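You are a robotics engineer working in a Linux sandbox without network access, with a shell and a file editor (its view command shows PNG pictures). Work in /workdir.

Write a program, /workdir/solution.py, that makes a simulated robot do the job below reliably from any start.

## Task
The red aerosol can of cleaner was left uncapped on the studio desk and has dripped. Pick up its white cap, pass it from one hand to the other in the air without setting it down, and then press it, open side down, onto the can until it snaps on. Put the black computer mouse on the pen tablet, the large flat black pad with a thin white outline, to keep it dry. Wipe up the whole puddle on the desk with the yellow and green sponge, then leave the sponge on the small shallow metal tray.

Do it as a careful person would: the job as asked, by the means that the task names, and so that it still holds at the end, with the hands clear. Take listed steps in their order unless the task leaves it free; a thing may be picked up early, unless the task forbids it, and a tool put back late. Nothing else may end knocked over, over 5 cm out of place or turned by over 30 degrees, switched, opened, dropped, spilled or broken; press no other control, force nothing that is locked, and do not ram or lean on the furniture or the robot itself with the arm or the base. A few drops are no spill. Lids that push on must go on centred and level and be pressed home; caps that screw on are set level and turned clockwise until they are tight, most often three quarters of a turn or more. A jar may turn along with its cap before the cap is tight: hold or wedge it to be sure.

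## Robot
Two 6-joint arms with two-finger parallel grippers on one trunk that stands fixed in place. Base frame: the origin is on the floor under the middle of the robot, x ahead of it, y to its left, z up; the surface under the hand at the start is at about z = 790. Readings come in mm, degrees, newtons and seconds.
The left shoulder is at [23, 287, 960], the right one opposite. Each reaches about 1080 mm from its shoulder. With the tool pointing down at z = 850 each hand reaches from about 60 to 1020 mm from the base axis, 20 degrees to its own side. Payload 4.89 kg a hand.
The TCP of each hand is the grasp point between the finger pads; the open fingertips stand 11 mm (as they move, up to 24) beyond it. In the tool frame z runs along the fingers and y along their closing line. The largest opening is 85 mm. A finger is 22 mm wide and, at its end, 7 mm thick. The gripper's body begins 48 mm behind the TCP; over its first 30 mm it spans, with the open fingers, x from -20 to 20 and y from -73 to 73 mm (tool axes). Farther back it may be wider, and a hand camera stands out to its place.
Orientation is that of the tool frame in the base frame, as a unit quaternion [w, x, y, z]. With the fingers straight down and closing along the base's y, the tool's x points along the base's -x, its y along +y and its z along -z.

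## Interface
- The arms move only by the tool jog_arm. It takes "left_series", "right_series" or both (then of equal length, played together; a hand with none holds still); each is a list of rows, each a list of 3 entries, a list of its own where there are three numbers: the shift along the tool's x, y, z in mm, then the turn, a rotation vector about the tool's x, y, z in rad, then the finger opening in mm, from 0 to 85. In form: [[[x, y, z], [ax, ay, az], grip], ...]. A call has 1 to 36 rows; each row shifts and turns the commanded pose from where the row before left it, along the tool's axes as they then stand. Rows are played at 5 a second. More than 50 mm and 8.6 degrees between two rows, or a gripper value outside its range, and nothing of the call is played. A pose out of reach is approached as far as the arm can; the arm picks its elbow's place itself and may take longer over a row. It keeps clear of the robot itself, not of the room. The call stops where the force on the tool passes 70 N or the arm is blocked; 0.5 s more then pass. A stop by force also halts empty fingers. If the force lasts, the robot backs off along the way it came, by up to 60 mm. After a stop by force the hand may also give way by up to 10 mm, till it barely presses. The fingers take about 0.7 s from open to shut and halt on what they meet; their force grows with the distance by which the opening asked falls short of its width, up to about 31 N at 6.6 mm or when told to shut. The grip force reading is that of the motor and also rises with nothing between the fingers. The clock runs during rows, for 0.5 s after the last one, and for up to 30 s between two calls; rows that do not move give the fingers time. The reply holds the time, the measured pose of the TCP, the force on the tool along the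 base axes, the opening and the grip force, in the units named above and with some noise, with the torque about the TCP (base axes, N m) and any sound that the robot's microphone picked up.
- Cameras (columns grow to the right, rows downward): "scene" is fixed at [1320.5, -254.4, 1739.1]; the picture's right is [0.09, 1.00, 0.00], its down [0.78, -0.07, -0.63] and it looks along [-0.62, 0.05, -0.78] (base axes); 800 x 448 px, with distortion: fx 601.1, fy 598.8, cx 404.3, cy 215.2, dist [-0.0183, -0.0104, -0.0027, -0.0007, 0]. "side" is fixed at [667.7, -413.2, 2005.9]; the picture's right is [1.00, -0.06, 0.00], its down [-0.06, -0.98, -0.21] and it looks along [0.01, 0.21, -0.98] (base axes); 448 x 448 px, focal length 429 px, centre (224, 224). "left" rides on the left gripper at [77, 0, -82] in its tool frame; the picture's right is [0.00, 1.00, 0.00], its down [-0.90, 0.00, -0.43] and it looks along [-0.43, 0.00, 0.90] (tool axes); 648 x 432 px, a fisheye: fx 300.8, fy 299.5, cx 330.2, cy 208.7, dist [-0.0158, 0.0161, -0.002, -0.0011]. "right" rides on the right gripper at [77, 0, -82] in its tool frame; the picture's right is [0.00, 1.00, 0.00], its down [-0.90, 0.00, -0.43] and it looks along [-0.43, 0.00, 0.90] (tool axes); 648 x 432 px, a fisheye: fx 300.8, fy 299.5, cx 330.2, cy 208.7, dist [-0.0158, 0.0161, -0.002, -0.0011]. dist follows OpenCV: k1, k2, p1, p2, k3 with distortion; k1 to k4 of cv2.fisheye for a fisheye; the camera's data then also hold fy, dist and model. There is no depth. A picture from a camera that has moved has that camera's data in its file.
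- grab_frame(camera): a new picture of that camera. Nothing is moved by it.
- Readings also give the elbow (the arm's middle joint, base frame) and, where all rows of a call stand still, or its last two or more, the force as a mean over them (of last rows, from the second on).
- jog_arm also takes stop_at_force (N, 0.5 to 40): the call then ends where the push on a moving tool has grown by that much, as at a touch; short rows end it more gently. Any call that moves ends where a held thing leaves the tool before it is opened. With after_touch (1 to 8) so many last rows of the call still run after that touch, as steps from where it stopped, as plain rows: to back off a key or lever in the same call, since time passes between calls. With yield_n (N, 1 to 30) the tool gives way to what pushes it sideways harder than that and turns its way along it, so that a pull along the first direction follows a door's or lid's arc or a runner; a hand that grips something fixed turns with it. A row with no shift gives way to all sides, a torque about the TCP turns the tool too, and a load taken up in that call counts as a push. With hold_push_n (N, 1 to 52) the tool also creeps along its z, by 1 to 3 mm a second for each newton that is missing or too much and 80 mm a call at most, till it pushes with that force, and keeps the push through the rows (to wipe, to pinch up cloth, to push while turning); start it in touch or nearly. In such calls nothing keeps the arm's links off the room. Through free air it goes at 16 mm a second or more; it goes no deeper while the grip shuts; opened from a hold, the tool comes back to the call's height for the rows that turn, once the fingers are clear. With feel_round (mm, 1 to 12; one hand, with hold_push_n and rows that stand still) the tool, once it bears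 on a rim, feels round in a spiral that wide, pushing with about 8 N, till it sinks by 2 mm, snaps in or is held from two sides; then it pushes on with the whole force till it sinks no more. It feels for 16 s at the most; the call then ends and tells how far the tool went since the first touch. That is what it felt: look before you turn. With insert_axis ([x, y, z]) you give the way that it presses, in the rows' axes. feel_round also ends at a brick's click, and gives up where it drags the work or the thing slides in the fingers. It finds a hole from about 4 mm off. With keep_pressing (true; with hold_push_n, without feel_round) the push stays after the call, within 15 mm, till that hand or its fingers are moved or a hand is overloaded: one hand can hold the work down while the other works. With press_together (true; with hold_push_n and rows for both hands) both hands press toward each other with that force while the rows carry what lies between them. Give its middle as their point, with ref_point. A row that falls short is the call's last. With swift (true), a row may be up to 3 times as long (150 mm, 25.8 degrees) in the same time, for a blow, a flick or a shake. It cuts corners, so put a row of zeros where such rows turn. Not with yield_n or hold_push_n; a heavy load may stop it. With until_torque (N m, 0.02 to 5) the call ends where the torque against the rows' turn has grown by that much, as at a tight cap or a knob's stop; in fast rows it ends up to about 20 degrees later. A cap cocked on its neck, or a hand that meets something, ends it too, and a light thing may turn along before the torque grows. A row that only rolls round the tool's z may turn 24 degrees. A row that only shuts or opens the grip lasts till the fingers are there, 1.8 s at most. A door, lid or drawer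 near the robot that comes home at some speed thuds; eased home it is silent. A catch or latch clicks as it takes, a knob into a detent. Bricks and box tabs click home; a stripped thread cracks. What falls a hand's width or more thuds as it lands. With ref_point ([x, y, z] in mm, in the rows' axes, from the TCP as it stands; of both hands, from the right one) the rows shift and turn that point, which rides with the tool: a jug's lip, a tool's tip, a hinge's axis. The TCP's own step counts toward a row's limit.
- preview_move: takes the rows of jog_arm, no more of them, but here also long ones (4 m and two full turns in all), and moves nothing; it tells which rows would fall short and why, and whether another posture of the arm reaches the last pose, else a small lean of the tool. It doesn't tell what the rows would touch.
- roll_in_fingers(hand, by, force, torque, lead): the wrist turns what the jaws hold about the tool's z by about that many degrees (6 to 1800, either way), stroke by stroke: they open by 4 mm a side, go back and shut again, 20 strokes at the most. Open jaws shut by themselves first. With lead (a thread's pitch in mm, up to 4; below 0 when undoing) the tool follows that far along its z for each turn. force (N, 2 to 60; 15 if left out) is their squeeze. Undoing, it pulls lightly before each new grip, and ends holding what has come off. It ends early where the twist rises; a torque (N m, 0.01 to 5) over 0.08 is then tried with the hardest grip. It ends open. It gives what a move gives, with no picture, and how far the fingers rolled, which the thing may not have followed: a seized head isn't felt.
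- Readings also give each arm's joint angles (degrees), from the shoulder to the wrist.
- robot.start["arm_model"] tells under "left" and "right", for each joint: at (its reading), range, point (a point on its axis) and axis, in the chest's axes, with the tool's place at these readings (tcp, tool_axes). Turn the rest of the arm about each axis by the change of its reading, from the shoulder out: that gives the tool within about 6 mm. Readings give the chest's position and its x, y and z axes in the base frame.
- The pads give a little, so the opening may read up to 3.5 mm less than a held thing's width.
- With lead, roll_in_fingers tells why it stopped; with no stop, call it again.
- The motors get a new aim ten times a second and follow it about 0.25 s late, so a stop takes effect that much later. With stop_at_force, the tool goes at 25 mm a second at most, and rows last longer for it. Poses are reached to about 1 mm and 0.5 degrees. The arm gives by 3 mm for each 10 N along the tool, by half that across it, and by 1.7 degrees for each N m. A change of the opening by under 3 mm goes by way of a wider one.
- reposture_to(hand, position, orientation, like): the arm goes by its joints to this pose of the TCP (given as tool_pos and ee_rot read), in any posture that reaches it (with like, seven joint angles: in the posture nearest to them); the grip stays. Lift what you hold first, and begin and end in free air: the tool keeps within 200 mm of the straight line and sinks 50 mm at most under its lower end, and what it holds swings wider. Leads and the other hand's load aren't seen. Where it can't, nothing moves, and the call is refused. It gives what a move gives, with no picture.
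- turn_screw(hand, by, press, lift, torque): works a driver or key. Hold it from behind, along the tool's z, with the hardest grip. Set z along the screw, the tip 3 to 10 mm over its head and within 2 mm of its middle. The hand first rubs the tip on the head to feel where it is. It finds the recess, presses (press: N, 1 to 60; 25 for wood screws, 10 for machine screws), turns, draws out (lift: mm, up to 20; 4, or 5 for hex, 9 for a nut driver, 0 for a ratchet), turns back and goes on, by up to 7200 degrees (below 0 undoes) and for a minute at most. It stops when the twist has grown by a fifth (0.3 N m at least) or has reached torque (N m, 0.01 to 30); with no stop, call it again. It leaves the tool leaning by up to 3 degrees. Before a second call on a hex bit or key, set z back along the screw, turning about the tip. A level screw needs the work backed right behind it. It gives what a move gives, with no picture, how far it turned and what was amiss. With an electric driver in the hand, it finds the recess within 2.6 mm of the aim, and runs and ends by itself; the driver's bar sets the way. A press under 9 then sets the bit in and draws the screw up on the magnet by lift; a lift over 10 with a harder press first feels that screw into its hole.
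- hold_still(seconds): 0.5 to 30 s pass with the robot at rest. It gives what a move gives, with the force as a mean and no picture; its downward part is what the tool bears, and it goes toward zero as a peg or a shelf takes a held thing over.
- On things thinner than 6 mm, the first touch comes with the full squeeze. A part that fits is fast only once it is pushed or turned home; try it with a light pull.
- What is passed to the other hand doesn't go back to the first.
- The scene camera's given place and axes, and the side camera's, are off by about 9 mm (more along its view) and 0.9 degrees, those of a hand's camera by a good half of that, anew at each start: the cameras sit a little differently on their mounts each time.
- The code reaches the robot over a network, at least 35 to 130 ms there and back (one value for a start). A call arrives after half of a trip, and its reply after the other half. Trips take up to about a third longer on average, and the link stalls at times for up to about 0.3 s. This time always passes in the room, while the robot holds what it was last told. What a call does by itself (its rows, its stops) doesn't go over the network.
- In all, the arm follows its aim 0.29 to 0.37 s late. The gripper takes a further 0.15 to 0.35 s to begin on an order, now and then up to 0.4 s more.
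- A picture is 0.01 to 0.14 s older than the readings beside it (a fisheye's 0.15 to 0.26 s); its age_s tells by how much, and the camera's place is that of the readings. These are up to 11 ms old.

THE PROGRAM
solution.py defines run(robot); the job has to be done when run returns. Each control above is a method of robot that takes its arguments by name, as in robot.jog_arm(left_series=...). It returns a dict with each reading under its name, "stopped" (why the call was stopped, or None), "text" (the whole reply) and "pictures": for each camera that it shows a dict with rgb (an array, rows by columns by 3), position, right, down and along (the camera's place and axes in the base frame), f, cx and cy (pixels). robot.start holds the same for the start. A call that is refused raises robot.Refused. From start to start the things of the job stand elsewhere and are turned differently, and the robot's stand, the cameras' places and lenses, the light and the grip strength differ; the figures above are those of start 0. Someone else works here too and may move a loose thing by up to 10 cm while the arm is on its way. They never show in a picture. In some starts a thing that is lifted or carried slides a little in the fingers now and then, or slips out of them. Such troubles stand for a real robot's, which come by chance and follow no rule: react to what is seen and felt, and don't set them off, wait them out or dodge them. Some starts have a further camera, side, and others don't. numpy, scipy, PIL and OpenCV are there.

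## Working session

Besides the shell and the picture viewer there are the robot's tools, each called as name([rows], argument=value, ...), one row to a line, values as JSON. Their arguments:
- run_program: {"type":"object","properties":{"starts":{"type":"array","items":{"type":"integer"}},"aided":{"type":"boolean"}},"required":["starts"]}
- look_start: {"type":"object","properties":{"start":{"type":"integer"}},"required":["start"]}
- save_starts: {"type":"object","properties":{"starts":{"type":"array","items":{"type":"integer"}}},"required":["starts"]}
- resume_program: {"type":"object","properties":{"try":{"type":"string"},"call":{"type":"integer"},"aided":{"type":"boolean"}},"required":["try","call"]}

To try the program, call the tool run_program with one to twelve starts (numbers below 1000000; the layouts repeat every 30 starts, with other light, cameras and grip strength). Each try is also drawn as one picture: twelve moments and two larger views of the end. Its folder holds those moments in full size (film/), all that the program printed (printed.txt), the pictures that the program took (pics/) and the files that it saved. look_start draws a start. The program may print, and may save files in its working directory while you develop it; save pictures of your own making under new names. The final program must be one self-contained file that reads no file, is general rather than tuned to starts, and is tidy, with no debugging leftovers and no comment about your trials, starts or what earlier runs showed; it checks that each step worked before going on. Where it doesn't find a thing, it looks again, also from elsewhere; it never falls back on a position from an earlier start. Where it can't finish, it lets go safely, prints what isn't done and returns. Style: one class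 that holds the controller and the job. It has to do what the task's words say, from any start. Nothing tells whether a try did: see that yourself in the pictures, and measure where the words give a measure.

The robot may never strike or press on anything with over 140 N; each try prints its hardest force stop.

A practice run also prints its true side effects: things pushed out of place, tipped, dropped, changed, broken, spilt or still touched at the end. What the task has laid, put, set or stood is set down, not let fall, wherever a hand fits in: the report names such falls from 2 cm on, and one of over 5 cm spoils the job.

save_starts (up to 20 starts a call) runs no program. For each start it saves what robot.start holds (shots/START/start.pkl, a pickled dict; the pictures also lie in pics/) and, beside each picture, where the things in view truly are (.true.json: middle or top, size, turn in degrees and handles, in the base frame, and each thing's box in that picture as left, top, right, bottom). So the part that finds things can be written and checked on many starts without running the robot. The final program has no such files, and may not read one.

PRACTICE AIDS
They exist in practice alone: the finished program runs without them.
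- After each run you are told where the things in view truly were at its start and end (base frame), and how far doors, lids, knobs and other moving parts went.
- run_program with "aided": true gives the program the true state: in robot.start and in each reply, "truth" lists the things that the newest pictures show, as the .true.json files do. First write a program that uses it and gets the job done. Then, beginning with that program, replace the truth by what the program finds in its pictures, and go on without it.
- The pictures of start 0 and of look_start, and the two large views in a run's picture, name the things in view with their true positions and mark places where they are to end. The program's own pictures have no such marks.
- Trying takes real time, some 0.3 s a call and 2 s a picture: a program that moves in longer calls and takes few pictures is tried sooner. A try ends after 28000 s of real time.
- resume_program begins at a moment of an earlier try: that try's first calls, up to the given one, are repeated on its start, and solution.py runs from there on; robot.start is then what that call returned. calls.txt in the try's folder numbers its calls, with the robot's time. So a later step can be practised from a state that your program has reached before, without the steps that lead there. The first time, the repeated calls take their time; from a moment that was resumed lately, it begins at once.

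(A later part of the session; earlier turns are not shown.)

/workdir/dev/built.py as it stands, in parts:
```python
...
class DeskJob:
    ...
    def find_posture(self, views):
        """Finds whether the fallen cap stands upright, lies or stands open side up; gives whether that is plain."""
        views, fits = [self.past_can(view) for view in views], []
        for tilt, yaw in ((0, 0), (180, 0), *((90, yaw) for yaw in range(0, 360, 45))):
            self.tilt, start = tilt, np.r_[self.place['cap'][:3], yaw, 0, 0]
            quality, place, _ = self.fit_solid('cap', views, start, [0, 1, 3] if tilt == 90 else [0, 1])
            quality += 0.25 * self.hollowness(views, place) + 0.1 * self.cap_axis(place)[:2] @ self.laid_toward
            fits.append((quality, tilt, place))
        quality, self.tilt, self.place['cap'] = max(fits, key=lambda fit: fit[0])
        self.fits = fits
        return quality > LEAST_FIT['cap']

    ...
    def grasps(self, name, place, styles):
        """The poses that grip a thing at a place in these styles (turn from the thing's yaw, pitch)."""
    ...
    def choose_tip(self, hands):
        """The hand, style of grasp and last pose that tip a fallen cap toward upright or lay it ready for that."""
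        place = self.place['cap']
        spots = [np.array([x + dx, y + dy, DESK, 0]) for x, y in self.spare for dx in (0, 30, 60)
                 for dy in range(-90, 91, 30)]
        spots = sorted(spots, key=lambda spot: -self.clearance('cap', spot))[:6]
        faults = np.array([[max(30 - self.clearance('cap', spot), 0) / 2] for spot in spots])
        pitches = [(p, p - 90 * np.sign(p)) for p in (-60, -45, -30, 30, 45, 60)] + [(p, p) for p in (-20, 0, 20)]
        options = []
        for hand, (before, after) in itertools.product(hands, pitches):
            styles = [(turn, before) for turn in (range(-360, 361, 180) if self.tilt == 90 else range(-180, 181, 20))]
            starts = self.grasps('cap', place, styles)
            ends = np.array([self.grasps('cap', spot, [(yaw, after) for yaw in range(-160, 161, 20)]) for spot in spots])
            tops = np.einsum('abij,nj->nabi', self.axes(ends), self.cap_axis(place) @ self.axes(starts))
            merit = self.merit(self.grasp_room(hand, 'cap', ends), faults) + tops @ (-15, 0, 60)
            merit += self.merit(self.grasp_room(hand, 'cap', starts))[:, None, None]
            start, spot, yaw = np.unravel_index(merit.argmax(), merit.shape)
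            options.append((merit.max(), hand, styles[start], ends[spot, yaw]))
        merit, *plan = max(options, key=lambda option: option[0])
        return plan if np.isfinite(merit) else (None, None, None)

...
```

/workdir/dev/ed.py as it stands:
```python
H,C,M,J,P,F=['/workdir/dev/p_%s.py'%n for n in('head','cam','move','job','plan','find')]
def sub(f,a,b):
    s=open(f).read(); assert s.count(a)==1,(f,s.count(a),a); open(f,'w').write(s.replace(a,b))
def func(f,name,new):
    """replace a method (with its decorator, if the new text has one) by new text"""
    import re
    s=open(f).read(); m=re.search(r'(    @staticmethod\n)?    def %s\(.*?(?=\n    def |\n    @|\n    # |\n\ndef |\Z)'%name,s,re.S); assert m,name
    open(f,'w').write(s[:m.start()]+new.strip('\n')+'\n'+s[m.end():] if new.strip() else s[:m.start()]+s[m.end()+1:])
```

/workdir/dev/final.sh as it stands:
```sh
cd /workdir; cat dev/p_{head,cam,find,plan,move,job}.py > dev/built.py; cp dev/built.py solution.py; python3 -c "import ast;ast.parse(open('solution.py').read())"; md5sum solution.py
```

```bash
cd /workdir; sed -n 291,560p dev/p_job.py
```

```text
            grasp, axis = self.pose(hand), self.cap_axis(self.place['cap'])
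            self.close_on(hand, 'cap', self.place['cap'])
            self.move(hand, self.raised(grasp, 45), 12)
            self.travel(hand, self.raised(end, 40))
            self.tilt, self.laid_toward = 0, (self.axes(end) @ self.axes(grasp).T @ axis)[:2]
            self.set_down(hand)

    def right_cap(self):
        """Stands the cap open side down again after a fall."""
        for _ in range(6):
            self.examine_cap()
            if not self.tilt:
                self.fallen = False
                return
            self.tip_cap()
        raise RuntimeError('the cap does not stand open side down')

    def press_turn(self, hand):
        """The best direction from which a hand presses the cap on, and the room that it has there."""
        foot = self.place['can'][:3] + (0, 0, CAP_SEAT)
        turns = np.arange(-40, 41, 10)
        rooms = self.room(hand, [self.cap_pose(hand, foot, turn) for turn in turns], 57, ('can', 'cap'), alone=True)
        best = np.argmax(np.minimum(rooms, COMFORT) - abs(turns) / 5)
        return turns[best], rooms[best]

    def pass_cap(self, giver):
        """Passes the cap in the air: the giver holds it from above, the other hand takes it from the side."""
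        taker, now = self.other(giver), self.pose(giver)
        feet = np.array([(now[0] + dx, now[1] + dy, DESK + dz) for dx in range(-30, 121, 30)
                         for dy in range(-90, 91, 30) for dz in (215, 235, 255)])
        taking = np.array([self.cap_pose(taker, foot) for foot in feet])
        giving = np.c_[feet + (0, 0, CAP_GRIP), taking[:, 3] - 90 * SIDE[giver], np.tile(now[4:], (len(feet), 1))]
        rooms = np.minimum(self.room(giver, [giving, self.backed(giving, 70)], 75, alone=True),
                           self.room(taker, [taking, self.backed(taking, 100)], 85, alone=True)).min(0)
        faults = np.linalg.norm(feet[:, :2] - now[:2] - (20, 0), axis=1) / 10 + (feet[:, 2] - DESK - 215) / 8
        give = self.pick_best(giving, rooms, faults, 'to pass the cap')
        take = self.cap_pose(taker, give[:3] - (0, 0, CAP_GRIP))
        self.grip[taker] = 85.0
        if np.linalg.norm(self.pose(taker)[:3] - give[:3]) < 260:
            self.park(taker)
        self.travel(giver, give)
        self.travel(taker, self.backed(take, 130))
        place = np.r_[give[:3] - (0, 0, CAP_GRIP), 0, 0, 0]
        seen = self.cap_in_hand(giver, [self.look(hand) for hand in SIDE])
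        if np.linalg.norm(seen[:3] - place[:3]) > 7:
            place, take = seen, self.cap_pose(taker, seen)
        self.move(taker, self.backed(take, 60))
        if self.feel(taker, take, 6):
            self.move(taker, self.backed(take, 100))
            raise RuntimeError('the second hand met something before the cap')
        self.close_on(taker, 'cap', place)
        self.load[giver], self.passed = None, True
        self.fingers(giver, 72)
        self.move(giver, self.backed(give, 75), 25)
        self.fingers(taker, 0)
        self.say(f'the cap is passed from the {giver} hand to the {taker}')

    def watch_can(self, hand, yaw):
        """Brings a hand to where it sees the can's top across the direction of the other hand."""
        top = self.place['can'][:3] + (0, 0, 190)
        turn, pitch, distance = np.array(list(itertools.product(range(-30, 31, 10), (10, 20, 30), (240, 280)))).T
        poses = np.stack(np.broadcast_arrays(*top, yaw - 90 * SIDE[hand] + turn, pitch, 0), -1)
        poses[:, :3] = top - (self.axes(poses) @ (-0.36, 0, 0.93)) * distance[:, None] - self.axes(poses) @ CAMERA
        faults = abs(turn) / 5 + abs(pitch - 30) / 3 + distance / 20
        self.grip[hand] = 85.0
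        self.travel(hand, self.pick_best(poses, self.room(hand, poses), faults, 'to watch the can from'))

    def cap_in_hand(self, hand, views):
        """Where the cap that a hand holds really is; it may have slid down in the fingers."""
        pose = self.pose(hand)
        foot, axis = (self.axes(pose) @ self.load[hand][key] for key in ('foot', 'axis'))
        place = np.r_[pose[:3] + foot, 0, np.degrees(np.arcsin(-axis[1])), np.degrees(np.arctan2(axis[0], axis[2]))]
        fits = [self.fit_solid('cap', views, self.raised(place, -slide), [0, 1, 2, 4, 5]) for slide in (0, 10)]
        quality, seen, _ = max(fits, key=lambda fit: fit[0])
        return seen if quality > 0.3 else place

    def held_over(self, hand, foot, yaw):
        """The pose that holds the cap upright with its foot at a point."""
        axis = self.load[hand]['axis']
        pose = np.array([0, 0, 0, yaw, np.clip(np.degrees(np.arctan2(-axis[0], -axis[2])), -30, 89), 0])
        pose[:3] = foot - self.axes(pose) @ self.load[hand]['foot']
        return pose

    def press_cap(self, hand):
        """Centres the cap over the can by sight and presses it down; gives whether it holds there."""
        watcher = self.other(hand)
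        for _ in range(6):
            can = self.place['can']
            yaw = self.bearing(hand, can) + self.press_turn(hand)[0]
            above = self.held_over(hand, can[:3] + (0, 0, 212), yaw)
            if np.linalg.norm(self.pose(hand)[:2] - above[:2]) > 25:
                self.watch_can(watcher, yaw)
                if not self.update('can', [self.look(watcher)]):
                    self.locate('can', watcher)
                if np.linalg.norm(self.place['can'][:2] - can[:2]) > 25:
                    continue
                self.travel(hand, self.raised(above, 15))
            self.move(hand, above, 12)
            views = [self.look(watcher), self.look(hand)]
            cap = self.cap_in_hand(hand, views)
            self.remember_load(hand, cap)
            if not self.update('can', views[:1]):
                self.locate('can', watcher)
                self.watch_can(watcher, yaw)
            elif np.linalg.norm(cap[:2] - self.place['can'][:2]) < 5 and abs(cap[4:]).max() < 6:
                break
        else:
            raise RuntimeError('the cap is not centred and level over the can')
        seat = self.held_over(hand, self.place['can'][:3] + (0, 0, CAP_SEAT), yaw)
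        self.move(hand, self.raised(seat, 42), 10)
        self.heard = ''
        self.feel(hand, self.raised(seat, 5), 12, 4)
        for force in (20, 8):
            if force < 10 or 'snap' not in self.heard:
                self.feel(hand, np.r_[self.pose(hand)[:2], seat[2] - 14, seat[3:]], force, 1.5)
        if 'snap' in self.heard:
            self.say('the cap has snapped on')
            return True
        self.follow(hand, self.raised(seat, 4), 1.5)
        if self.feel(hand, self.raised(seat, 15), 1.5, 1):
            self.feel(hand, self.raised(seat, -5), 6, 1)
            return True
        self.move(hand, above, 12)
        return False

    def cap_sits(self, views):
        """Whether the views show the cap seated on the can."""
        place = self.raised(self.place['can'], CAP_SEAT)
        quality, seen, colours = self.fit_solid('cap', views, place, [2, 4, 5])
        return quality > 0.3 and self.looks_like('cap', colours) and abs(seen[2] - place[2]) < 6

    def cap_can(self):
        """Picks the cap up, passes it to the other hand and presses it onto the can."""
        if self.capped and not self.holder('cap'):
            self.locate('can', self.giver)
            views = []
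            for turn in (-40, 20):
                self.watch_can(self.giver, self.bearing(self.other(self.giver), self.place['can']) + turn)
                views.append(self.look(self.giver))
            if self.cap_sits(views):
                return
        if 'can' not in self.place:
            self.locate('can')
        if self.fallen:
            if self.holder('cap'):
                self.let_go(self.holder('cap'))
            self.right_cap()
        if not self.holder('cap'):
            hand = self.pick('cap')
            self.spare = self.spare or [self.pose(hand)[:2]]
            self.giver = self.giver if self.passed else hand
        taker = self.other(self.giver)
        if self.load[self.giver]:
            self.pass_cap(self.giver)
        if not self.press_cap(taker):
            raise RuntimeError('the cap did not snap on')
        self.release(taker)
        self.capped = True
        self.move(taker, self.backed(self.pose(taker), 90), 20)
        if not self.cap_sits([self.look(self.giver)]):
            raise RuntimeError('the cap is not seen on the can')

    # The puddle

    def wipe(self):
        """Wipes over the puddle with the sponge until the camera shows no wet spot."""
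        if self.puddle is None:
            self.note([view for hand in SIDE for variant in (0, 1) for view in self.sweep(hand, variant)])
        if self.puddle is None:
            raise RuntimeError('the puddle is nowhere to be seen')
        targets = ['puddle'] + ['tray'] * ('tray' in self.place)
        hand = self.holder('sponge') or self.pick('sponge', targets)
        yaw = None
        for _ in range(5):
            lanes = self.strokes(hand, yaw)
            start, yaw = lanes[0][0], lanes[0][0][3]
            self.travel(hand, self.raised(start, 50))
            if not self.feel(hand, self.raised(start, -15), 2.5, 4):
                raise RuntimeError('the sponge did not touch the desk')
            for lane in lanes:
                lane[:, 2] = self.pose(hand)[2]
                if self.follow(hand, lane, 7, hold_push_n=6):
                    raise RuntimeError('the sponge met something')
            self.move(hand, self.raised(self.pose(hand), 50), 15)
            self.wipes += 1
            views = []
            for aside in (0, 60):
                views.append(self.view_of(hand, self.puddle.mean(0), 300, aside))
                wet, seen = self.find_residue(views, 105 if self.wipes < 4 else 0)
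                if seen:
                    break
            self.wet = wet if seen or len(wet) else self.puddle
            if not len(self.wet):
                self.spare.append(self.puddle.mean(0))
                return
            self.say(f'the desk is not yet seen to be dry at {self.wet.mean(0).round()}')
        raise RuntimeError('some of the puddle is left')

    # The job

    def say(self, text):
        print(f'{self.state["time"]:6.1f} s: {text}')

    def back_off(self):
        """Lifts both hands clear after a step went wrong."""
        for hand in SIDE:
            pose = self.pose(hand)
            if pose[2] < DESK + 100:
                self.follow(hand, self.backed(pose, 70), 15)

    def attempt(self, step, tries=1):
        """Tries a step until it works; gives whether it did. No trouble may end the job with a thing in the hand."""
        for _ in range(tries):
            try:
                self.back_off()
                step()
                return True
            except Exception as trouble:
                self.say(str(trouble))
        return False

    def let_go(self, hand):
        """Sets what a hand still holds down on the freest place."""
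        name, pose = self.load[hand]['name'], self.pose(hand)
        places = [np.r_[spot, DESK, self.bearing(hand, spot)] for spot in self.spare + [pose[:2]]]
        place = max(places, key=lambda place: self.clearance(name, place))
        self.attempt(lambda: self.travel(hand, self.raised(np.r_[place, 0, 0], self.load[hand]['height'] + 50)))
        if self.load[hand]:
            self.set_down(hand)

    def run(self):
        self.attempt(self.survey, 2)
        steps = (('press the cap onto the can', self.cap_can),
                 ('put the mouse on the tablet', lambda: self.bring('mouse', 'tablet')),
                 ('wipe up the puddle', self.wipe),
                 ('put the sponge on the tray', lambda: self.bring('sponge', 'tray')))
        undone = []
        for label, step in steps:
            if self.attempt(step, 12):
                self.say(f'done: {label}')
            else:
                undone.append(label)
            for hand in SIDE:
                if self.load[hand] and step != self.wipe:
                    self.attempt(lambda: self.let_go(hand), 2)
            if step not in (self.wipe, steps[-1][1]):
                self.attempt(self.review)
        for hand in SIDE:
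            self.attempt(lambda: self.park(hand), 2)
        print('Not done: ' + ', '.join(undone) if undone else 'The job is done.')


def run(robot):
    DeskJob(robot).run()
```

```bash
cd /workdir; ls runs/028_start103 runs/028_start103/film; cat runs/028_start103/calls.txt | sed -n 24,42p | cut -c1-200; cat dev/wrap.py | head -70
```

```text
runs/028_start103:
calls.txt
film
film.png
log.pkl
out.txt
pics
printed.txt
snaps.pkl
solution.py

runs/028_start103/film:
00_0s.png
01_14s.png
02_56s.png
03_81s.png
04_94s.png
05_116s.png
06_138s.png
07_159s.png
08_182s.png
09_222s.png
10_252s.png
11_272s.png
24 81.2 s grab_frame
25 81.3 s grab_frame
26 82.9 s jog_arm
27 84.9 s jog_arm
28 87.0 s jog_arm
29 89.3 s jog_arm
30 94.0 s jog_arm
31 95.0 s jog_arm
32 104.8 s jog_arm
33 104.9 s grab_frame
34 115.9 s jog_arm
35 116.0 s grab_frame
36 120.0 s jog_arm
37 120.0 s grab_frame
38 124.0 s jog_arm
39 124.1 s grab_frame
40 127.5 s jog_arm
41 127.6 s grab_frame
42 130.3 s jog_arm
import sys,pickle,traceback,copy,time; sys.path.insert(0,'/workdir/dev')
import numpy as np
np.set_printoptions(suppress=True,precision=1,linewidth=200)
import built
class Count:
    def __init__(s,robot,dev): s.r=robot; s.dev=dev; s.start=robot.start; s.Refused=robot.Refused; s.n=0
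    def __getattr__(s,k):
        f=getattr(s.r,k)
        def g(**a):
            s.dev.snap(s.n); r=f(**a); s.n+=1
            for t in r.get('truth') or []:
                if 'key' not in t['name'] and 'clip' not in t['name']: s.dev.truth[t['name']]=t
            return r
        return g
OWN=('robot','state','log','out','truth','t0','snaps','fits','excess')
class Dev(built.DeskJob):
    def __init__(s,robot):
        super().__init__(Count(robot,s)); s.log=[]; s.out=open('out.txt','w',buffering=1); s.truth={}; s.t0=time.time(); s.snaps={}; s.fits=[]
    def snap(s,n): s.snaps[n]=copy.deepcopy({k:v for k,v in s.__dict__.items() if k not in OWN})
    def restore(s,run,n):
        s.__dict__.update(pickle.load(open(f'/workdir/runs/{run}/snaps.pkl','rb'))[n]); s.robot.n=n; return s
    def say(s,t): print(f'{s.state["time"]:6.1f} c{s.robot.n} [{len(s.log)}] {t}',file=s.out)
    def shot(s,cam,tag=''):
        r=s.robot.grab_frame(camera=cam); s.keep(cam,r['pictures'][cam],tag)
    def keep(s,cam,pic,tag=''):
        s.log.append(dict(cam=cam,tag=tag,pic=pic,r={k:v for k,v in s.state.items() if k not in('pictures','truth','text')},truth=dict(s.truth),load=copy.deepcopy(s.load),place=copy.deepcopy(s.place),mount=dict(s.mount)))
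    def make_view(s,hand,pic):
        s.keep(hand,pic); return super().make_view(hand,pic)
    def find(s,name,views,*a,**k):
        p=super().find(name,views,*a,**k)
        s.say(f'  find {name} {None if p is None else p} '+' '.join(f'{f[0]:.2f}@{int(f[1][0])},{int(f[1][1])}' for f in sorted(s.fits,key=lambda f:-f[0])[:3])); return p
    def jog(s,hand,rows,**o):
        try: return super().jog(hand,rows,**o)
        finally:
            if s.state['stopped'] or s.state.get('heard'): s.say(f"  {hand} {s.pose(hand)} F{s.state[hand+'_force']} {(s.state['stopped'] or '')[:60]} {s.state.get('heard') or ''}")
    def close_on(s,hand,*a,**k):
        super().close_on(hand,*a,**k); s.say(f"  grip {hand} {s.pose(hand)} {s.state[hand+'_opening']} {s.state[hand+'_gripper_force']}")
    def go(s,f=None):
        try: (f or s.run)()
        except Exception: traceback.print_exc(file=s.out); print('CRASH')
        s.say(f'real {time.time()-s.t0:.0f} {s.mount}'); pickle.dump(s.log,open('log.pkl','wb')); pickle.dump(s.snaps,open('snaps.pkl','wb'))
```

View /workdir/runs/028_start103/film.png

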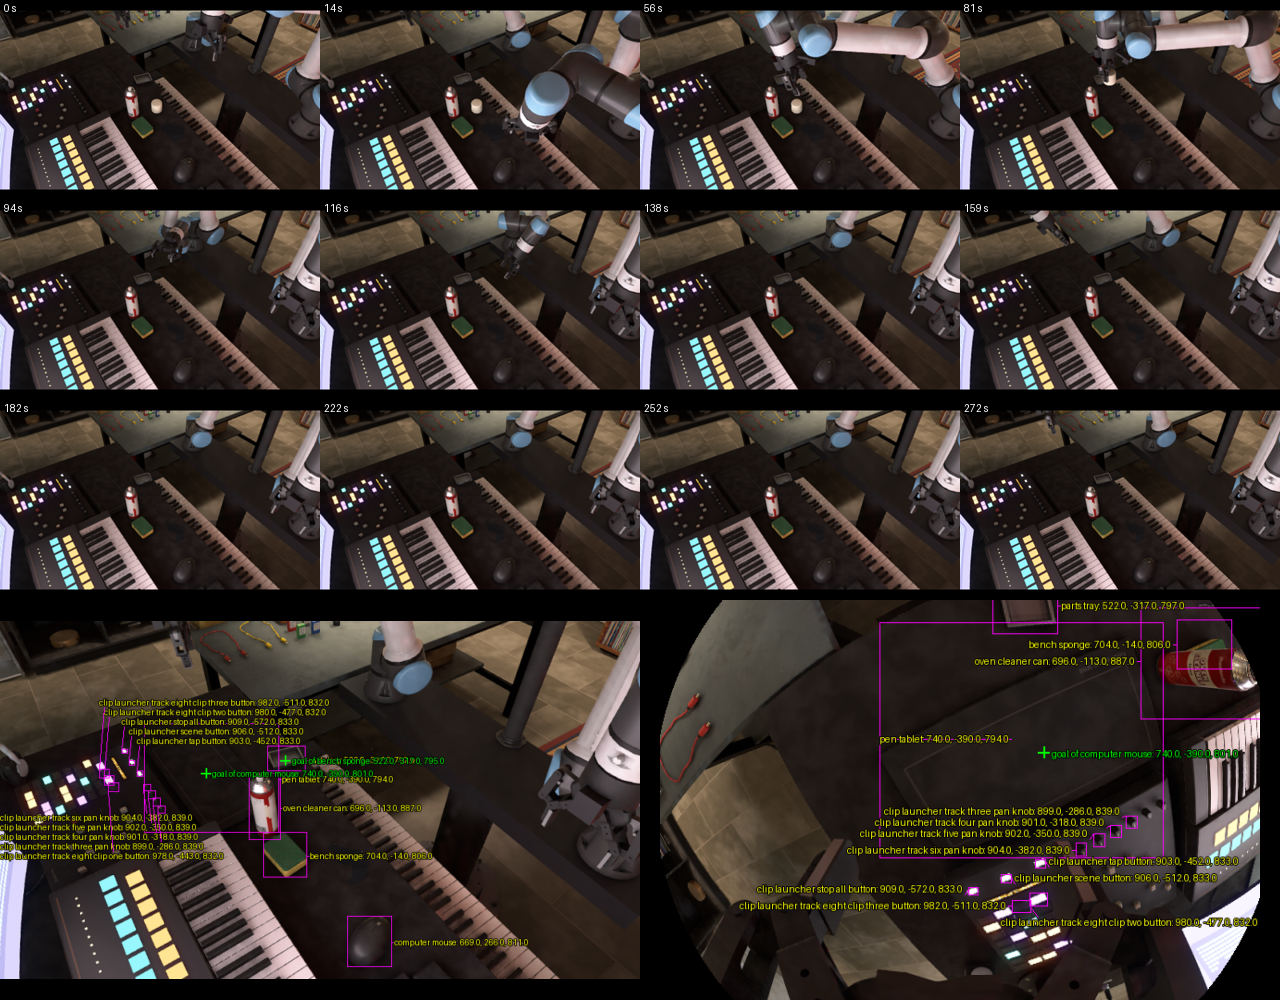

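```bash
cd /workdir; cat > dev/e1.py <<'EOF'
from ed import *
sub(F,"        self.fits = fits\n","")
sub(P,"""            ends = np.array([self.grasps('cap', spot, [(yaw, after) for yaw in range(-160, 161, 20)]) for spot in spots])
""","""            ends = np.array([self.grasps('cap', p, [(yaw, after) for yaw in range(-160, 161, 20)]) for p in spots])
""")
EOF
python3 dev/e1.py; bash dev/final.sh; awk 'length>120{print FILENAME": "FNR}' solution.py; python3 -m pyflakes solution.py 2>&1 | head; python3 - <<'EOF'
import re,ast
s=open('/workdir/solution.py').read()
t=ast.parse(s)
for n in ast.walk(t):
    if isinstance(n,ast.FunctionDef) and len(re.findall(r'\b'+n.name+r'\b',s))<2: print('unused',n.name)
for m in re.findall(r'^([A-Z_]+) =',s,re.M):
    if len(re.findall(r'\b'+m+r'\b',s))<2: print('unused',m)
for m in set(re.findall(r'self\.(\w+)',s)):
    if len(re.findall(r'self\.'+m+r'\b',s))<2 and 'def '+m not in s: print('once',m)
print(len(s.splitlines()))
EOF
```

```text
f8e817b5e44965342a6d8617ab567955  solution.py
python3.13: No module named pyflakes
unused __init__
1560
```

run_program(starts=[110,111,112,113,114,115,116,117,118,119])

```text
start 110: the program ran to its end; ended at 421 s after 123 calls; force stops 0; side effects: none; picture: runs/029_start110/film.png
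truly, at the start (base frame, mm): lid middle [630.0, -130.0, 816.0], turned -90.0 degrees; oven cleaner can middle [760.0, -104.0, 887.0], turned 65.0 degrees; computer mouse middle [751.0, 198.0, 811.0], turned 109.0 degrees; pen tablet middle [700.0, -612.0, 794.0], turned -99.0 degrees; bench sponge middle [790.0, 41.0, 806.0]; parts tray middle [708.0, -257.0, 797.0], turned -93.0 degrees; stage piano d sharp five key middle [527.0, 96.0, 736.0], turned to -0.0 degrees (shut 0.0, open 3.0); stage piano c sharp five key middle [527.0, 124.0, 736.0], turned to -0.0 degrees (shut 0.0, open 3.0); stage piano f sharp five key middle [527.0, 54.0, 736.0], turned to -0.0 degrees (shut 0.0, open 3.0); stage piano e five key middle [491.0, 84.0, 728.0], turned to -0.0 degrees (shut 0.0, open 3.0); stage piano d five key middle [492.0, 110.0, 728.0], turned to -0.0 degrees (shut 0.0, open 3.0); stage piano f five key middle [490.0, 65.0, 728.0], turned to -0.0 degrees (shut 0.0, open 3.0); stage piano c five key middle [491.0, 136.0, 728.0], turned to -0.0 degrees (shut 0.0, open 3.0); stage piano a sharp four key middle [527.0, 166.0, 736.0], turned to -0.0 degrees (shut 0.0, open 3.0); stage piano g sharp five key middle [527.0, 27.0, 736.0], turned to -0.0 degrees (shut 0.0, open 3.0); stage piano g five key middle [489.0, 40.0, 728.0], turned to -0.0 degrees (shut 0.0, open 3.0)
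truly, at the end (base frame, mm): lid middle [759.0, -104.0, 980.0], turned -86.0 degrees; oven cleaner can middle [759.0, -104.0, 887.0], turned 65.0 degrees; computer mouse middle [712.0, -613.0, 819.0], turned 120.0 degrees; pen tablet middle [700.0, -612.0, 794.0], turned -99.0 degrees; bench sponge middle [708.0, -256.0, 820.0]; parts tray middle [708.0, -257.0, 797.0], turned -93.0 degrees; stage piano d sharp three key middle [527.0, 426.0, 736.0], turned to -0.0 degrees (shut 0.0, open 3.0); stage piano c sharp three key middle [527.0, 454.0, 736.0], turned to -0.0 degrees (shut 0.0, open 3.0); stage piano d three key middle [492.0, 440.0, 728.0], turned to -0.0 degrees (shut 0.0, open 3.0); stage piano e three key middle [491.0, 415.0, 728.0], turned to -0.0 degrees (shut 0.0, open 3.0); stage piano f sharp three key middle [527.0, 384.0, 736.0], turned to -0.0 degrees (shut 0.0, open 3.0); wrist rest middle [665.0, 530.0, 798.0], turned -89.0 degrees; stage piano f three key middle [490.0, 396.0, 728.0], turned to -0.0 degrees (shut 0.0, open 3.0); stage piano c three key middle [491.0, 466.0, 728.0], turned to -0.0 degrees (shut 0.0, open 3.0); stage piano a sharp two key middle [527.0, 497.0, 736.0], turned to -0.0 degrees (shut 0.0, open 3.0); stage piano b two key middle [490.0, 485.0, 728.0], turned to -0.0 degrees (shut 0.0, open 3.0)
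truly, parts that move: stage piano d sharp five key turns from 0 (shut) to 3 (open) degrees: -0 at the start, -0 to -0 on the way, -0 at the end; stage piano c sharp five key turns from 0 (shut) to 3 (open) degrees: -0 at the start, -0 to -0 on the way, -0 at the end; stage piano f sharp five key turns from 0 (shut) to 3 (open) degrees: -0 at the start, -0 to -0 on the way, -0 at the end; stage piano e five key turns from 0 (shut) to 3 (open) degrees: -0 at the start, -0 to -0 on the way, -0 at the end; stage piano d five key turns from 0 (shut) to 3 (open) degrees: -0 at the start, -0 to -0 on the way, -0 at the end; stage piano f five key turns from 0 (shut) to 3 (open) degrees: -0 at the start, -0 to -0 on the way, -0 at the end; stage piano c five key turns from 0 (shut) to 3 (open) degrees: -0 at the start, -0 to -0 on the way, -0 at the end; stage piano a sharp four key turns from 0 (shut) to 3 (open) degrees: -0 at the start, -0 to -0 on the way, -0 at the end
  20.5 s: the can is at [ 760. -104.]
  20.5 s: the tablet is at [ 710. -614.]
  20.5 s: the tray is at [ 708. -257.]
  20.5 s: the cap is at [ 630. -130.]
  20.5 s: the mouse is at [752. 198.]
  20.5 s: the sponge is at [791.  41.]
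  99.2 s: the cap is passed from the left hand to the right
 117.8 s: the cap has snapped on
 121.8 s: done: press the cap onto the can
 206.4 s: the mouse is set down at [ 711. -614.]
 215.5 s: done: put the mouse on the tablet
 264.1 s: the sponge is drawn into the open
 352.2 s: done: wipe up the puddle
 393.1 s: the sponge is set down at [ 708. -254.]
 414.7 s: done: put the sponge on the tray
The job is done.

start 111: the program ran to its end; ended at 458 s after 139 calls; force stops 0; side effects: none; picture: runs/029_start111/film.png
truly, at the start (base frame, mm): lid middle [580.0, -80.0, 816.0], turned -90.0 degrees; oven cleaner can middle [726.0, -61.0, 887.0], turned 105.0 degrees; computer mouse middle [698.0, 243.0, 811.0], turned 33.0 degrees; pen tablet middle [740.0, -390.0, 794.0], turned -87.0 degrees; bench sponge middle [741.0, 88.0, 806.0]; parts tray middle [541.0, -286.0, 797.0], turned 54.0 degrees; stage piano g sharp seven key middle [477.0, -253.0, 736.0], turned to -0.0 degrees (shut 0.0, open 3.0); stage piano a sharp seven key middle [477.0, -279.0, 736.0], turned to -0.0 degrees (shut 0.0, open 3.0); stage piano f sharp seven key middle [477.0, -227.0, 736.0], turned to -0.0 degrees (shut 0.0, open 3.0); stage piano d sharp seven key middle [477.0, -184.0, 736.0], turned to -0.0 degrees (shut 0.0, open 3.0); stage piano c sharp seven key middle [477.0, -156.0, 736.0], turned to -0.0 degrees (shut 0.0, open 3.0); stage piano a seven key middle [439.0, -266.0, 728.0], turned to -0.0 degrees (shut 0.0, open 3.0); stage piano g seven key middle [439.0, -240.0, 728.0], turned to -0.0 degrees (shut 0.0, open 3.0); stage piano c eight key middle [450.0, -312.0, 728.0], turned to -0.0 degrees (shut 0.0, open 3.0); stage piano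 b seven key middle [440.0, -291.0, 728.0], turned to -0.0 degrees (shut 0.0, open 3.0); stage piano f seven key middle [440.0, -215.0, 728.0], turned to -0.0 degrees (shut 0.0, open 3.0)
truly, at the end (base frame, mm): lid middle [724.0, -60.0, 980.0], turned -82.0 degrees; oven cleaner can middle [724.0, -60.0, 887.0], turned 104.0 degrees; computer mouse middle [749.0, -390.0, 819.0], turned -60.0 degrees; pen tablet middle [740.0, -390.0, 794.0], turned -87.0 degrees; bench sponge middle [540.0, -286.0, 820.0]; parts tray middle [541.0, -286.0, 797.0], turned 54.0 degrees; stage piano f sharp three key middle [477.0, 434.0, 736.0], turned to -0.0 degrees (shut 0.0, open 3.0); stage piano g sharp three key middle [477.0, 408.0, 736.0], turned to -0.0 degrees (shut 0.0, open 3.0); wrist rest middle [615.0, 580.0, 798.0], turned -89.0 degrees; stage piano d sharp three key middle [477.0, 476.0, 736.0], turned to -0.0 degrees (shut 0.0, open 3.0); stage piano a sharp three key middle [477.0, 381.0, 736.0], turned to -0.0 degrees (shut 0.0, open 3.0); stage piano g three key middle [440.0, 420.0, 728.0], turned to -0.0 degrees (shut 0.0, open 3.0); stage piano c sharp three key middle [477.0, 504.0, 736.0], turned to -0.0 degrees (shut 0.0, open 3.0); stage piano f three key middle [440.0, 446.0, 728.0], turned to -0.0 degrees (shut 0.0, open 3.0); stage piano e three key middle [441.0, 465.0, 728.0], turned to -0.0 degrees (shut 0.0, open 3.0); stage piano a three key middle [440.0, 395.0, 728.0], turned to -0.0 degrees (shut 0.0, open 3.0)
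truly, parts that move: stage piano g sharp seven key turns from 0 (shut) to 3 (open) degrees: -0 at the start, -0 to -0 on the way, -0 at the end; stage piano a sharp seven key turns from 0 (shut) to 3 (open) degrees: -0 at the start, -0 to -0 on the way, -0 at the end; stage piano f sharp seven key turns from 0 (shut) to 3 (open) degrees: -0 at the start, -0 to -0 on the way, -0 at the end; stage piano d sharp seven key turns from 0 (shut) to 3 (open) degrees: -0 at the start, -0 to -0 on the way, -0 at the end; stage piano c sharp seven key turns from 0 (shut) to 3 (open) degrees: -0 at the start, -0 to -0 on the way, -0 at the end; stage piano a seven key turns from 0 (shut) to 3 (open) degrees: -0 at the start, -0 to -0 on the way, -0 at the end; stage piano g seven key turns from 0 (shut) to 3 (open) degrees: -0 at the start, -0 to -0 on the way, -0 at the end; stage piano c eight key turns from 0 (shut) to 3 (open) degrees: -0 at the start, -0 to -0 on the way, -0 at the end
  21.1 s: the can is at [727. -60.]
  21.1 s: the tablet is at [ 751. -389.]
  21.1 s: the tray is at [ 542. -286.]
  21.1 s: the cap is at [581. -79.]
  21.1 s: the mouse is at [699. 244.]
  21.1 s: the sponge is at [742.  89.]
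  97.5 s: the cap is passed from the left hand to the right
 116.8 s: the cap has snapped on
 120.9 s: done: press the cap onto the can
 191.4 s: the mouse is set down at [ 562. -111.]
 256.6 s: the mouse is set down at [ 750. -390.]
 266.5 s: done: put the mouse on the tablet
 315.7 s: the sponge is drawn into the open
 406.7 s: done: wipe up the puddle
 434.2 s: the sponge is set down at [ 541. -286.]
 452.1 s: done: put the sponge on the tray
The job is done.

start 112: the program ran to its end; ended at 411 s after 121 calls; force stops 0; side effects: none; picture: runs/029_start112/film.png
truly, at the start (base frame, mm): lid middle [580.0, -80.0, 816.0], turned -90.0 degrees; oven cleaner can middle [657.0, -107.0, 887.0], turned -171.0 degrees; computer mouse middle [535.0, 264.0, 811.0], turned 150.0 degrees; pen tablet middle [740.0, -390.0, 794.0], turned -87.0 degrees; bench sponge middle [710.0, 16.0, 806.0]; parts tray middle [500.0, -385.0, 797.0], turned -81.0 degrees; stage piano a sharp seven key middle [477.0, -279.0, 736.0], turned to -0.0 degrees (shut 0.0, open 3.0); stage piano g sharp seven key middle [477.0, -253.0, 736.0], turned to -0.0 degrees (shut 0.0, open 3.0); stage piano f sharp seven key middle [477.0, -227.0, 736.0], turned to -0.0 degrees (shut 0.0, open 3.0); stage piano d sharp seven key middle [477.0, -184.0, 736.0], turned to -0.0 degrees (shut 0.0, open 3.0); stage piano c eight key middle [450.0, -312.0, 728.0], turned to -0.0 degrees (shut 0.0, open 3.0); stage piano b seven key middle [440.0, -291.0, 728.0], turned to -0.0 degrees (shut 0.0, open 3.0); stage piano a seven key middle [439.0, -266.0, 728.0], turned to -0.0 degrees (shut 0.0, open 3.0); stage piano g seven key middle [439.0, -240.0, 728.0], turned to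 -0.0 degrees (shut 0.0, open 3.0); stage piano c sharp seven key middle [477.0, -156.0, 736.0], turned to -0.0 degrees (shut 0.0, open 3.0); stage piano f seven key middle [440.0, -215.0, 728.0], turned to -0.0 degrees (shut 0.0, open 3.0)
truly, at the end (base frame, mm): lid middle [654.0, -105.0, 980.0], turned -102.0 degrees; oven cleaner can middle [654.0, -105.0, 887.0], turned -171.0 degrees; computer mouse middle [751.0, -389.0, 819.0], turned 120.0 degrees; pen tablet middle [740.0, -390.0, 794.0], turned -87.0 degrees; bench sponge middle [499.0, -384.0, 820.0]; parts tray middle [500.0, -385.0, 797.0], turned -81.0 degrees; stage piano f sharp three key middle [477.0, 434.0, 736.0], turned to -0.0 degrees (shut 0.0, open 3.0); stage piano g sharp three key middle [477.0, 408.0, 736.0], turned to -0.0 degrees (shut 0.0, open 3.0); wrist rest middle [615.0, 580.0, 798.0], turned -89.0 degrees; stage piano d sharp three key middle [477.0, 476.0, 736.0], turned to -0.0 degrees (shut 0.0, open 3.0); stage piano a sharp three key middle [477.0, 381.0, 736.0], turned to -0.0 degrees (shut 0.0, open 3.0); stage piano c sharp three key middle [477.0, 504.0, 736.0], turned to -0.0 degrees (shut 0.0, open 3.0); stage piano g three key middle [440.0, 420.0, 728.0], turned to -0.0 degrees (shut 0.0, open 3.0); stage piano f three key middle [440.0, 446.0, 728.0], turned to -0.0 degrees (shut 0.0, open 3.0); stage piano e three key middle [441.0, 465.0, 728.0], turned to -0.0 degrees (shut 0.0, open 3.0); stage piano a three key middle [440.0, 395.0, 728.0], turned to -0.0 degrees (shut 0.0, open 3.0)
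truly, parts that move: stage piano a sharp seven key turns from 0 (shut) to 3 (open) degrees: -0 at the start, -0 to -0 on the way, -0 at the end; stage piano g sharp seven key turns from 0 (shut) to 3 (open) degrees: -0 at the start, -0 to -0 on the way, -0 at the end; stage piano f sharp seven key turns from 0 (shut) to 3 (open) degrees: -0 at the start, -0 to -0 on the way, -0 at the end; stage piano d sharp seven key turns from 0 (shut) to 3 (open) degrees: -0 at the start, -0 to -0 on the way, -0 at the end; stage piano c eight key turns from 0 (shut) to 3 (open) degrees: -0 at the start, -0 to -0 on the way, -0 at the end; stage piano b seven key turns from 0 (shut) to 3 (open) degrees: -0 at the start, -0 to -0 on the way, -0 at the end; stage piano a seven key turns from 0 (shut) to 3 (open) degrees: -0 at the start, -0 to -0 on the way, -0 at the end; stage piano g seven key turns from 0 (shut) to 3 (open) degrees: -0 at the start, -0 to -0 on the way, -0 at the end
  21.5 s: the can is at [ 656. -108.]
  21.5 s: the tablet is at [ 749. -390.]
  21.5 s: the tray is at [ 499. -385.]
  21.5 s: the cap is at [579. -81.]
  21.5 s: the mouse is at [535. 264.]
  21.5 s: the sponge is at [710.  15.]
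 100.9 s: the cap is passed from the left hand to the right
 124.1 s: the cap has snapped on
 128.2 s: done: press the cap onto the can
 170.5 s: the mouse is now at [560. 216.]
 222.8 s: the mouse is set down at [ 749. -390.]
 233.0 s: done: put the mouse on the tablet
 354.3 s: done: wipe up the puddle
 385.9 s: the sponge is set down at [ 499. -384.]
 404.5 s: done: put the sponge on the tray
The job is done.

start 113: the program ran to its end; ended at 398 s after 125 calls; force stops 0; side effects: none; picture: runs/029_start113/film.png
truly, at the start (base frame, mm): lid middle [580.0, -80.0, 816.0], turned -90.0 degrees; oven cleaner can middle [738.0, -78.0, 887.0], turned -177.0 degrees; computer mouse middle [556.0, 230.0, 811.0], turned -179.0 degrees; pen tablet middle [740.0, -390.0, 794.0], turned -87.0 degrees; bench sponge middle [716.0, 71.0, 806.0]; parts tray middle [506.0, -473.0, 797.0], turned -62.0 degrees
truly, at the end (base frame, mm): lid middle [737.0, -78.0, 980.0], turned -84.0 degrees; oven cleaner can middle [737.0, -78.0, 887.0], turned -177.0 degrees; computer mouse middle [750.0, -390.0, 819.0], turned 119.0 degrees; pen tablet middle [740.0, -390.0, 794.0], turned -87.0 degrees; bench sponge middle [505.0, -471.0, 820.0]; parts tray middle [506.0, -473.0, 797.0], turned -62.0 degrees; stage piano f sharp three key middle [477.0, 434.0, 736.0], turned to -0.0 degrees (shut 0.0, open 3.0); stage piano g sharp three key middle [477.0, 408.0, 736.0], turned to -0.0 degrees (shut 0.0, open 3.0); wrist rest middle [615.0, 580.0, 798.0], turned -89.0 degrees; stage piano d sharp three key middle [477.0, 476.0, 736.0], turned to -0.0 degrees (shut 0.0, open 3.0); stage piano a sharp three key middle [477.0, 381.0, 736.0], turned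 to -0.0 degrees (shut 0.0, open 3.0); stage piano c sharp three key middle [477.0, 504.0, 736.0], turned to -0.0 degrees (shut 0.0, open 3.0); stage piano g three key middle [440.0, 420.0, 728.0], turned to -0.0 degrees (shut 0.0, open 3.0); stage piano f three key middle [440.0, 446.0, 728.0], turned to -0.0 degrees (shut 0.0, open 3.0); stage piano e three key middle [441.0, 465.0, 728.0], turned to -0.0 degrees (shut 0.0, open 3.0); stage piano a three key middle [440.0, 395.0, 728.0], turned to -0.0 degrees (shut 0.0, open 3.0)
truly, parts that move: clip launcher track one pan knob turns from 0 (shut) to 270 (open) degrees: 135 at the start, 135 to 135 on the way, 135 at the end; clip launcher track two pan knob turns from 0 (shut) to 270 (open) degrees: 135 at the start, 135 to 135 on the way, 135 at the end; clip launcher track three pan knob turns from 0 (shut) to 270 (open) degrees: 135 at the start, 135 to 135 on the way, 135 at the end; clip launcher track four pan knob turns from 0 (shut) to 270 (open) degrees: 135 at the start, 135 to 135 on the way, 135 at the end; workstation c seven key turns from 0 (shut) to 3 (open) degrees: -0 at the start, -0 to -0 on the way, -0 at the end; workstation b six key turns from 0 (shut) to 3 (open) degrees: -0 at the start, -0 to -0 on the way, -0 at the end; clip launcher track five pan knob turns from 0 (shut) to 270 (open) degrees: 135 at the start, 135 to 135 on the way, 135 at the end; workstation a six key turns from 0 (shut) to 3 (open) degrees: -0 at the start, -0 to -0 on the way, -0 at the end
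  22.0 s: the can is at [739. -78.]
  22.0 s: the tablet is at [ 751. -390.]
  22.0 s: the tray is at [ 507. -473.]
  22.0 s: the cap is at [581. -80.]
  22.0 s: the mouse is at [556. 231.]
  22.0 s: the sponge is at [717.  72.]
  99.8 s: the cap is passed from the left hand to the right
 121.4 s: the cap has snapped on
 125.9 s: done: press the cap onto the can
 168.7 s: the mouse is now at [568. 155.]
 225.8 s: the mouse is set down at [ 750. -390.]
 237.1 s: done: put the mouse on the tablet
 347.7 s: done: wipe up the puddle
 382.9 s: the sponge is set down at [ 505. -471.]
 392.8 s: done: put the sponge on the tray
The job is done.

start 114: the program ran to its end; ended at 401 s after 126 calls; force stops 0; side effects: none; picture: runs/029_start114/film.png
truly, at the start (base frame, mm): lid middle [580.0, -80.0, 816.0], turned -90.0 degrees; oven cleaner can middle [756.0, -125.0, 887.0], turned -108.0 degrees; computer mouse middle [719.0, 272.0, 811.0], turned -19.0 degrees; pen tablet middle [688.0, -588.0, 794.0], turned 90.0 degrees; bench sponge middle [733.0, 37.0, 806.0]; parts tray middle [510.0, -401.0, 797.0], turned 29.0 degrees
truly, at the end (base frame, mm): lid middle [755.0, -123.0, 980.0], turned -86.0 degrees; oven cleaner can middle [755.0, -123.0, 887.0], turned -108.0 degrees; computer mouse middle [678.0, -589.0, 819.0], turned -31.0 degrees; pen tablet middle [688.0, -588.0, 794.0], turned 90.0 degrees; bench sponge middle [510.0, -402.0, 820.0]; parts tray middle [510.0, -401.0, 797.0], turned 29.0 degrees; stage piano f sharp three key middle [477.0, 434.0, 736.0], turned to -0.0 degrees (shut 0.0, open 3.0); stage piano g sharp three key middle [477.0, 408.0, 736.0], turned to -0.0 degrees (shut 0.0, open 3.0); wrist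 rest middle [615.0, 580.0, 798.0], turned -89.0 degrees; stage piano d sharp three key middle [477.0, 476.0, 736.0], turned to -0.0 degrees (shut 0.0, open 3.0); stage piano a sharp three key middle [477.0, 381.0, 736.0], turned to -0.0 degrees (shut 0.0, open 3.0); stage piano c sharp three key middle [477.0, 504.0, 736.0], turned to -0.0 degrees (shut 0.0, open 3.0); stage piano g three key middle [440.0, 420.0, 728.0], turned to -0.0 degrees (shut 0.0, open 3.0); stage piano f three key middle [440.0, 446.0, 728.0], turned to -0.0 degrees (shut 0.0, open 3.0); stage piano e three key middle [441.0, 465.0, 728.0], turned to -0.0 degrees (shut 0.0, open 3.0); stage piano a three key middle [440.0, 395.0, 728.0], turned to -0.0 degrees (shut 0.0, open 3.0)
truly, parts that move: clip launcher track one pan knob turns from 0 (shut) to 270 (open) degrees: 135 at the start, 135 to 135 on the way, 135 at the end; clip launcher track two pan knob turns from 0 (shut) to 270 (open) degrees: 135 at the start, 135 to 135 on the way, 135 at the end; clip launcher track three pan knob turns from 0 (shut) to 270 (open) degrees: 135 at the start, 135 to 135 on the way, 135 at the end; clip launcher track four pan knob turns from 0 (shut) to 270 (open) degrees: 135 at the start, 135 to 135 on the way, 135 at the end; workstation c seven key turns from 0 (shut) to 3 (open) degrees: -0 at the start, -0 to -0 on the way, -0 at the end; workstation b six key turns from 0 (shut) to 3 (open) degrees: -0 at the start, -0 to -0 on the way, -0 at the end; clip launcher track five pan knob turns from 0 (shut) to 270 (open) degrees: 135 at the start, 135 to 135 on the way, 135 at the end; workstation a six key turns from 0 (shut) to 3 (open) degrees: -0 at the start, -0 to -0 on the way, -0 at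 the end
  20.9 s: the can is at [ 757. -125.]
  20.9 s: the tablet is at [ 679. -589.]
  20.9 s: the tray is at [ 512. -401.]
  20.9 s: the cap is at [581. -81.]
  20.9 s: the mouse is at [720. 272.]
  20.9 s: the sponge is at [734.  37.]
  93.5 s: the cap is passed from the left hand to the right
 119.6 s: the cap has snapped on
 123.6 s: done: press the cap onto the can
 165.1 s: the mouse is now at [621. 275.]
 222.5 s: the mouse is set down at [ 678. -590.]
 230.5 s: done: put the mouse on the tablet
 277.0 s: the sponge is drawn into the open
 359.5 s: done: wipe up the puddle
 384.5 s: the sponge is set down at [ 511. -402.]
 393.7 s: done: put the sponge on the tray
The job is done.

start 115: the program ran to its end; ended at 414 s after 123 calls; force stops 0; side effects: none; picture: runs/029_start115/film.png
truly, at the start (base frame, mm): lid middle [530.0, -80.0, 816.0], turned -90.0 degrees; oven cleaner can middle [623.0, -84.0, 887.0], turned 117.0 degrees; computer mouse middle [565.0, 223.0, 811.0], turned -114.0 degrees; pen tablet middle [690.0, -390.0, 794.0], turned -87.0 degrees; bench sponge middle [689.0, 85.0, 806.0]; parts tray middle [493.0, -184.0, 797.0], turned -103.0 degrees; workstation f five key middle [828.0, 155.0, 854.0], turned to -0.0 degrees (shut 0.0, open 3.0); workstation g five key middle [827.0, 130.0, 854.0], turned to -0.0 degrees (shut 0.0, open 3.0); workstation e five key middle [829.0, 174.0, 854.0], turned to -0.0 degrees (shut 0.0, open 3.0); workstation a five key middle [827.0, 105.0, 854.0], turned to -0.0 degrees (shut 0.0, open 3.0); workstation d five key middle [829.0, 200.0, 854.0], turned to -0.0 degrees (shut 0.0, open 3.0); workstation c five key middle [829.0, 226.0, 854.0], turned to -0.0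 degrees (shut 0.0, open 3.0); workstation b five key middle [828.0, 80.0, 854.0], turned to -0.0 degrees (shut 0.0, open 3.0); workstation b four key middle [828.0, 245.0, 854.0], turned to -0.0 degrees (shut 0.0, open 3.0); workstation c six key middle [829.0, 61.0, 854.0], turned to -0.0 degrees (shut 0.0, open 3.0); workstation a four key middle [827.0, 270.0, 854.0], turned to -0.0 degrees (shut 0.0, open 3.0)
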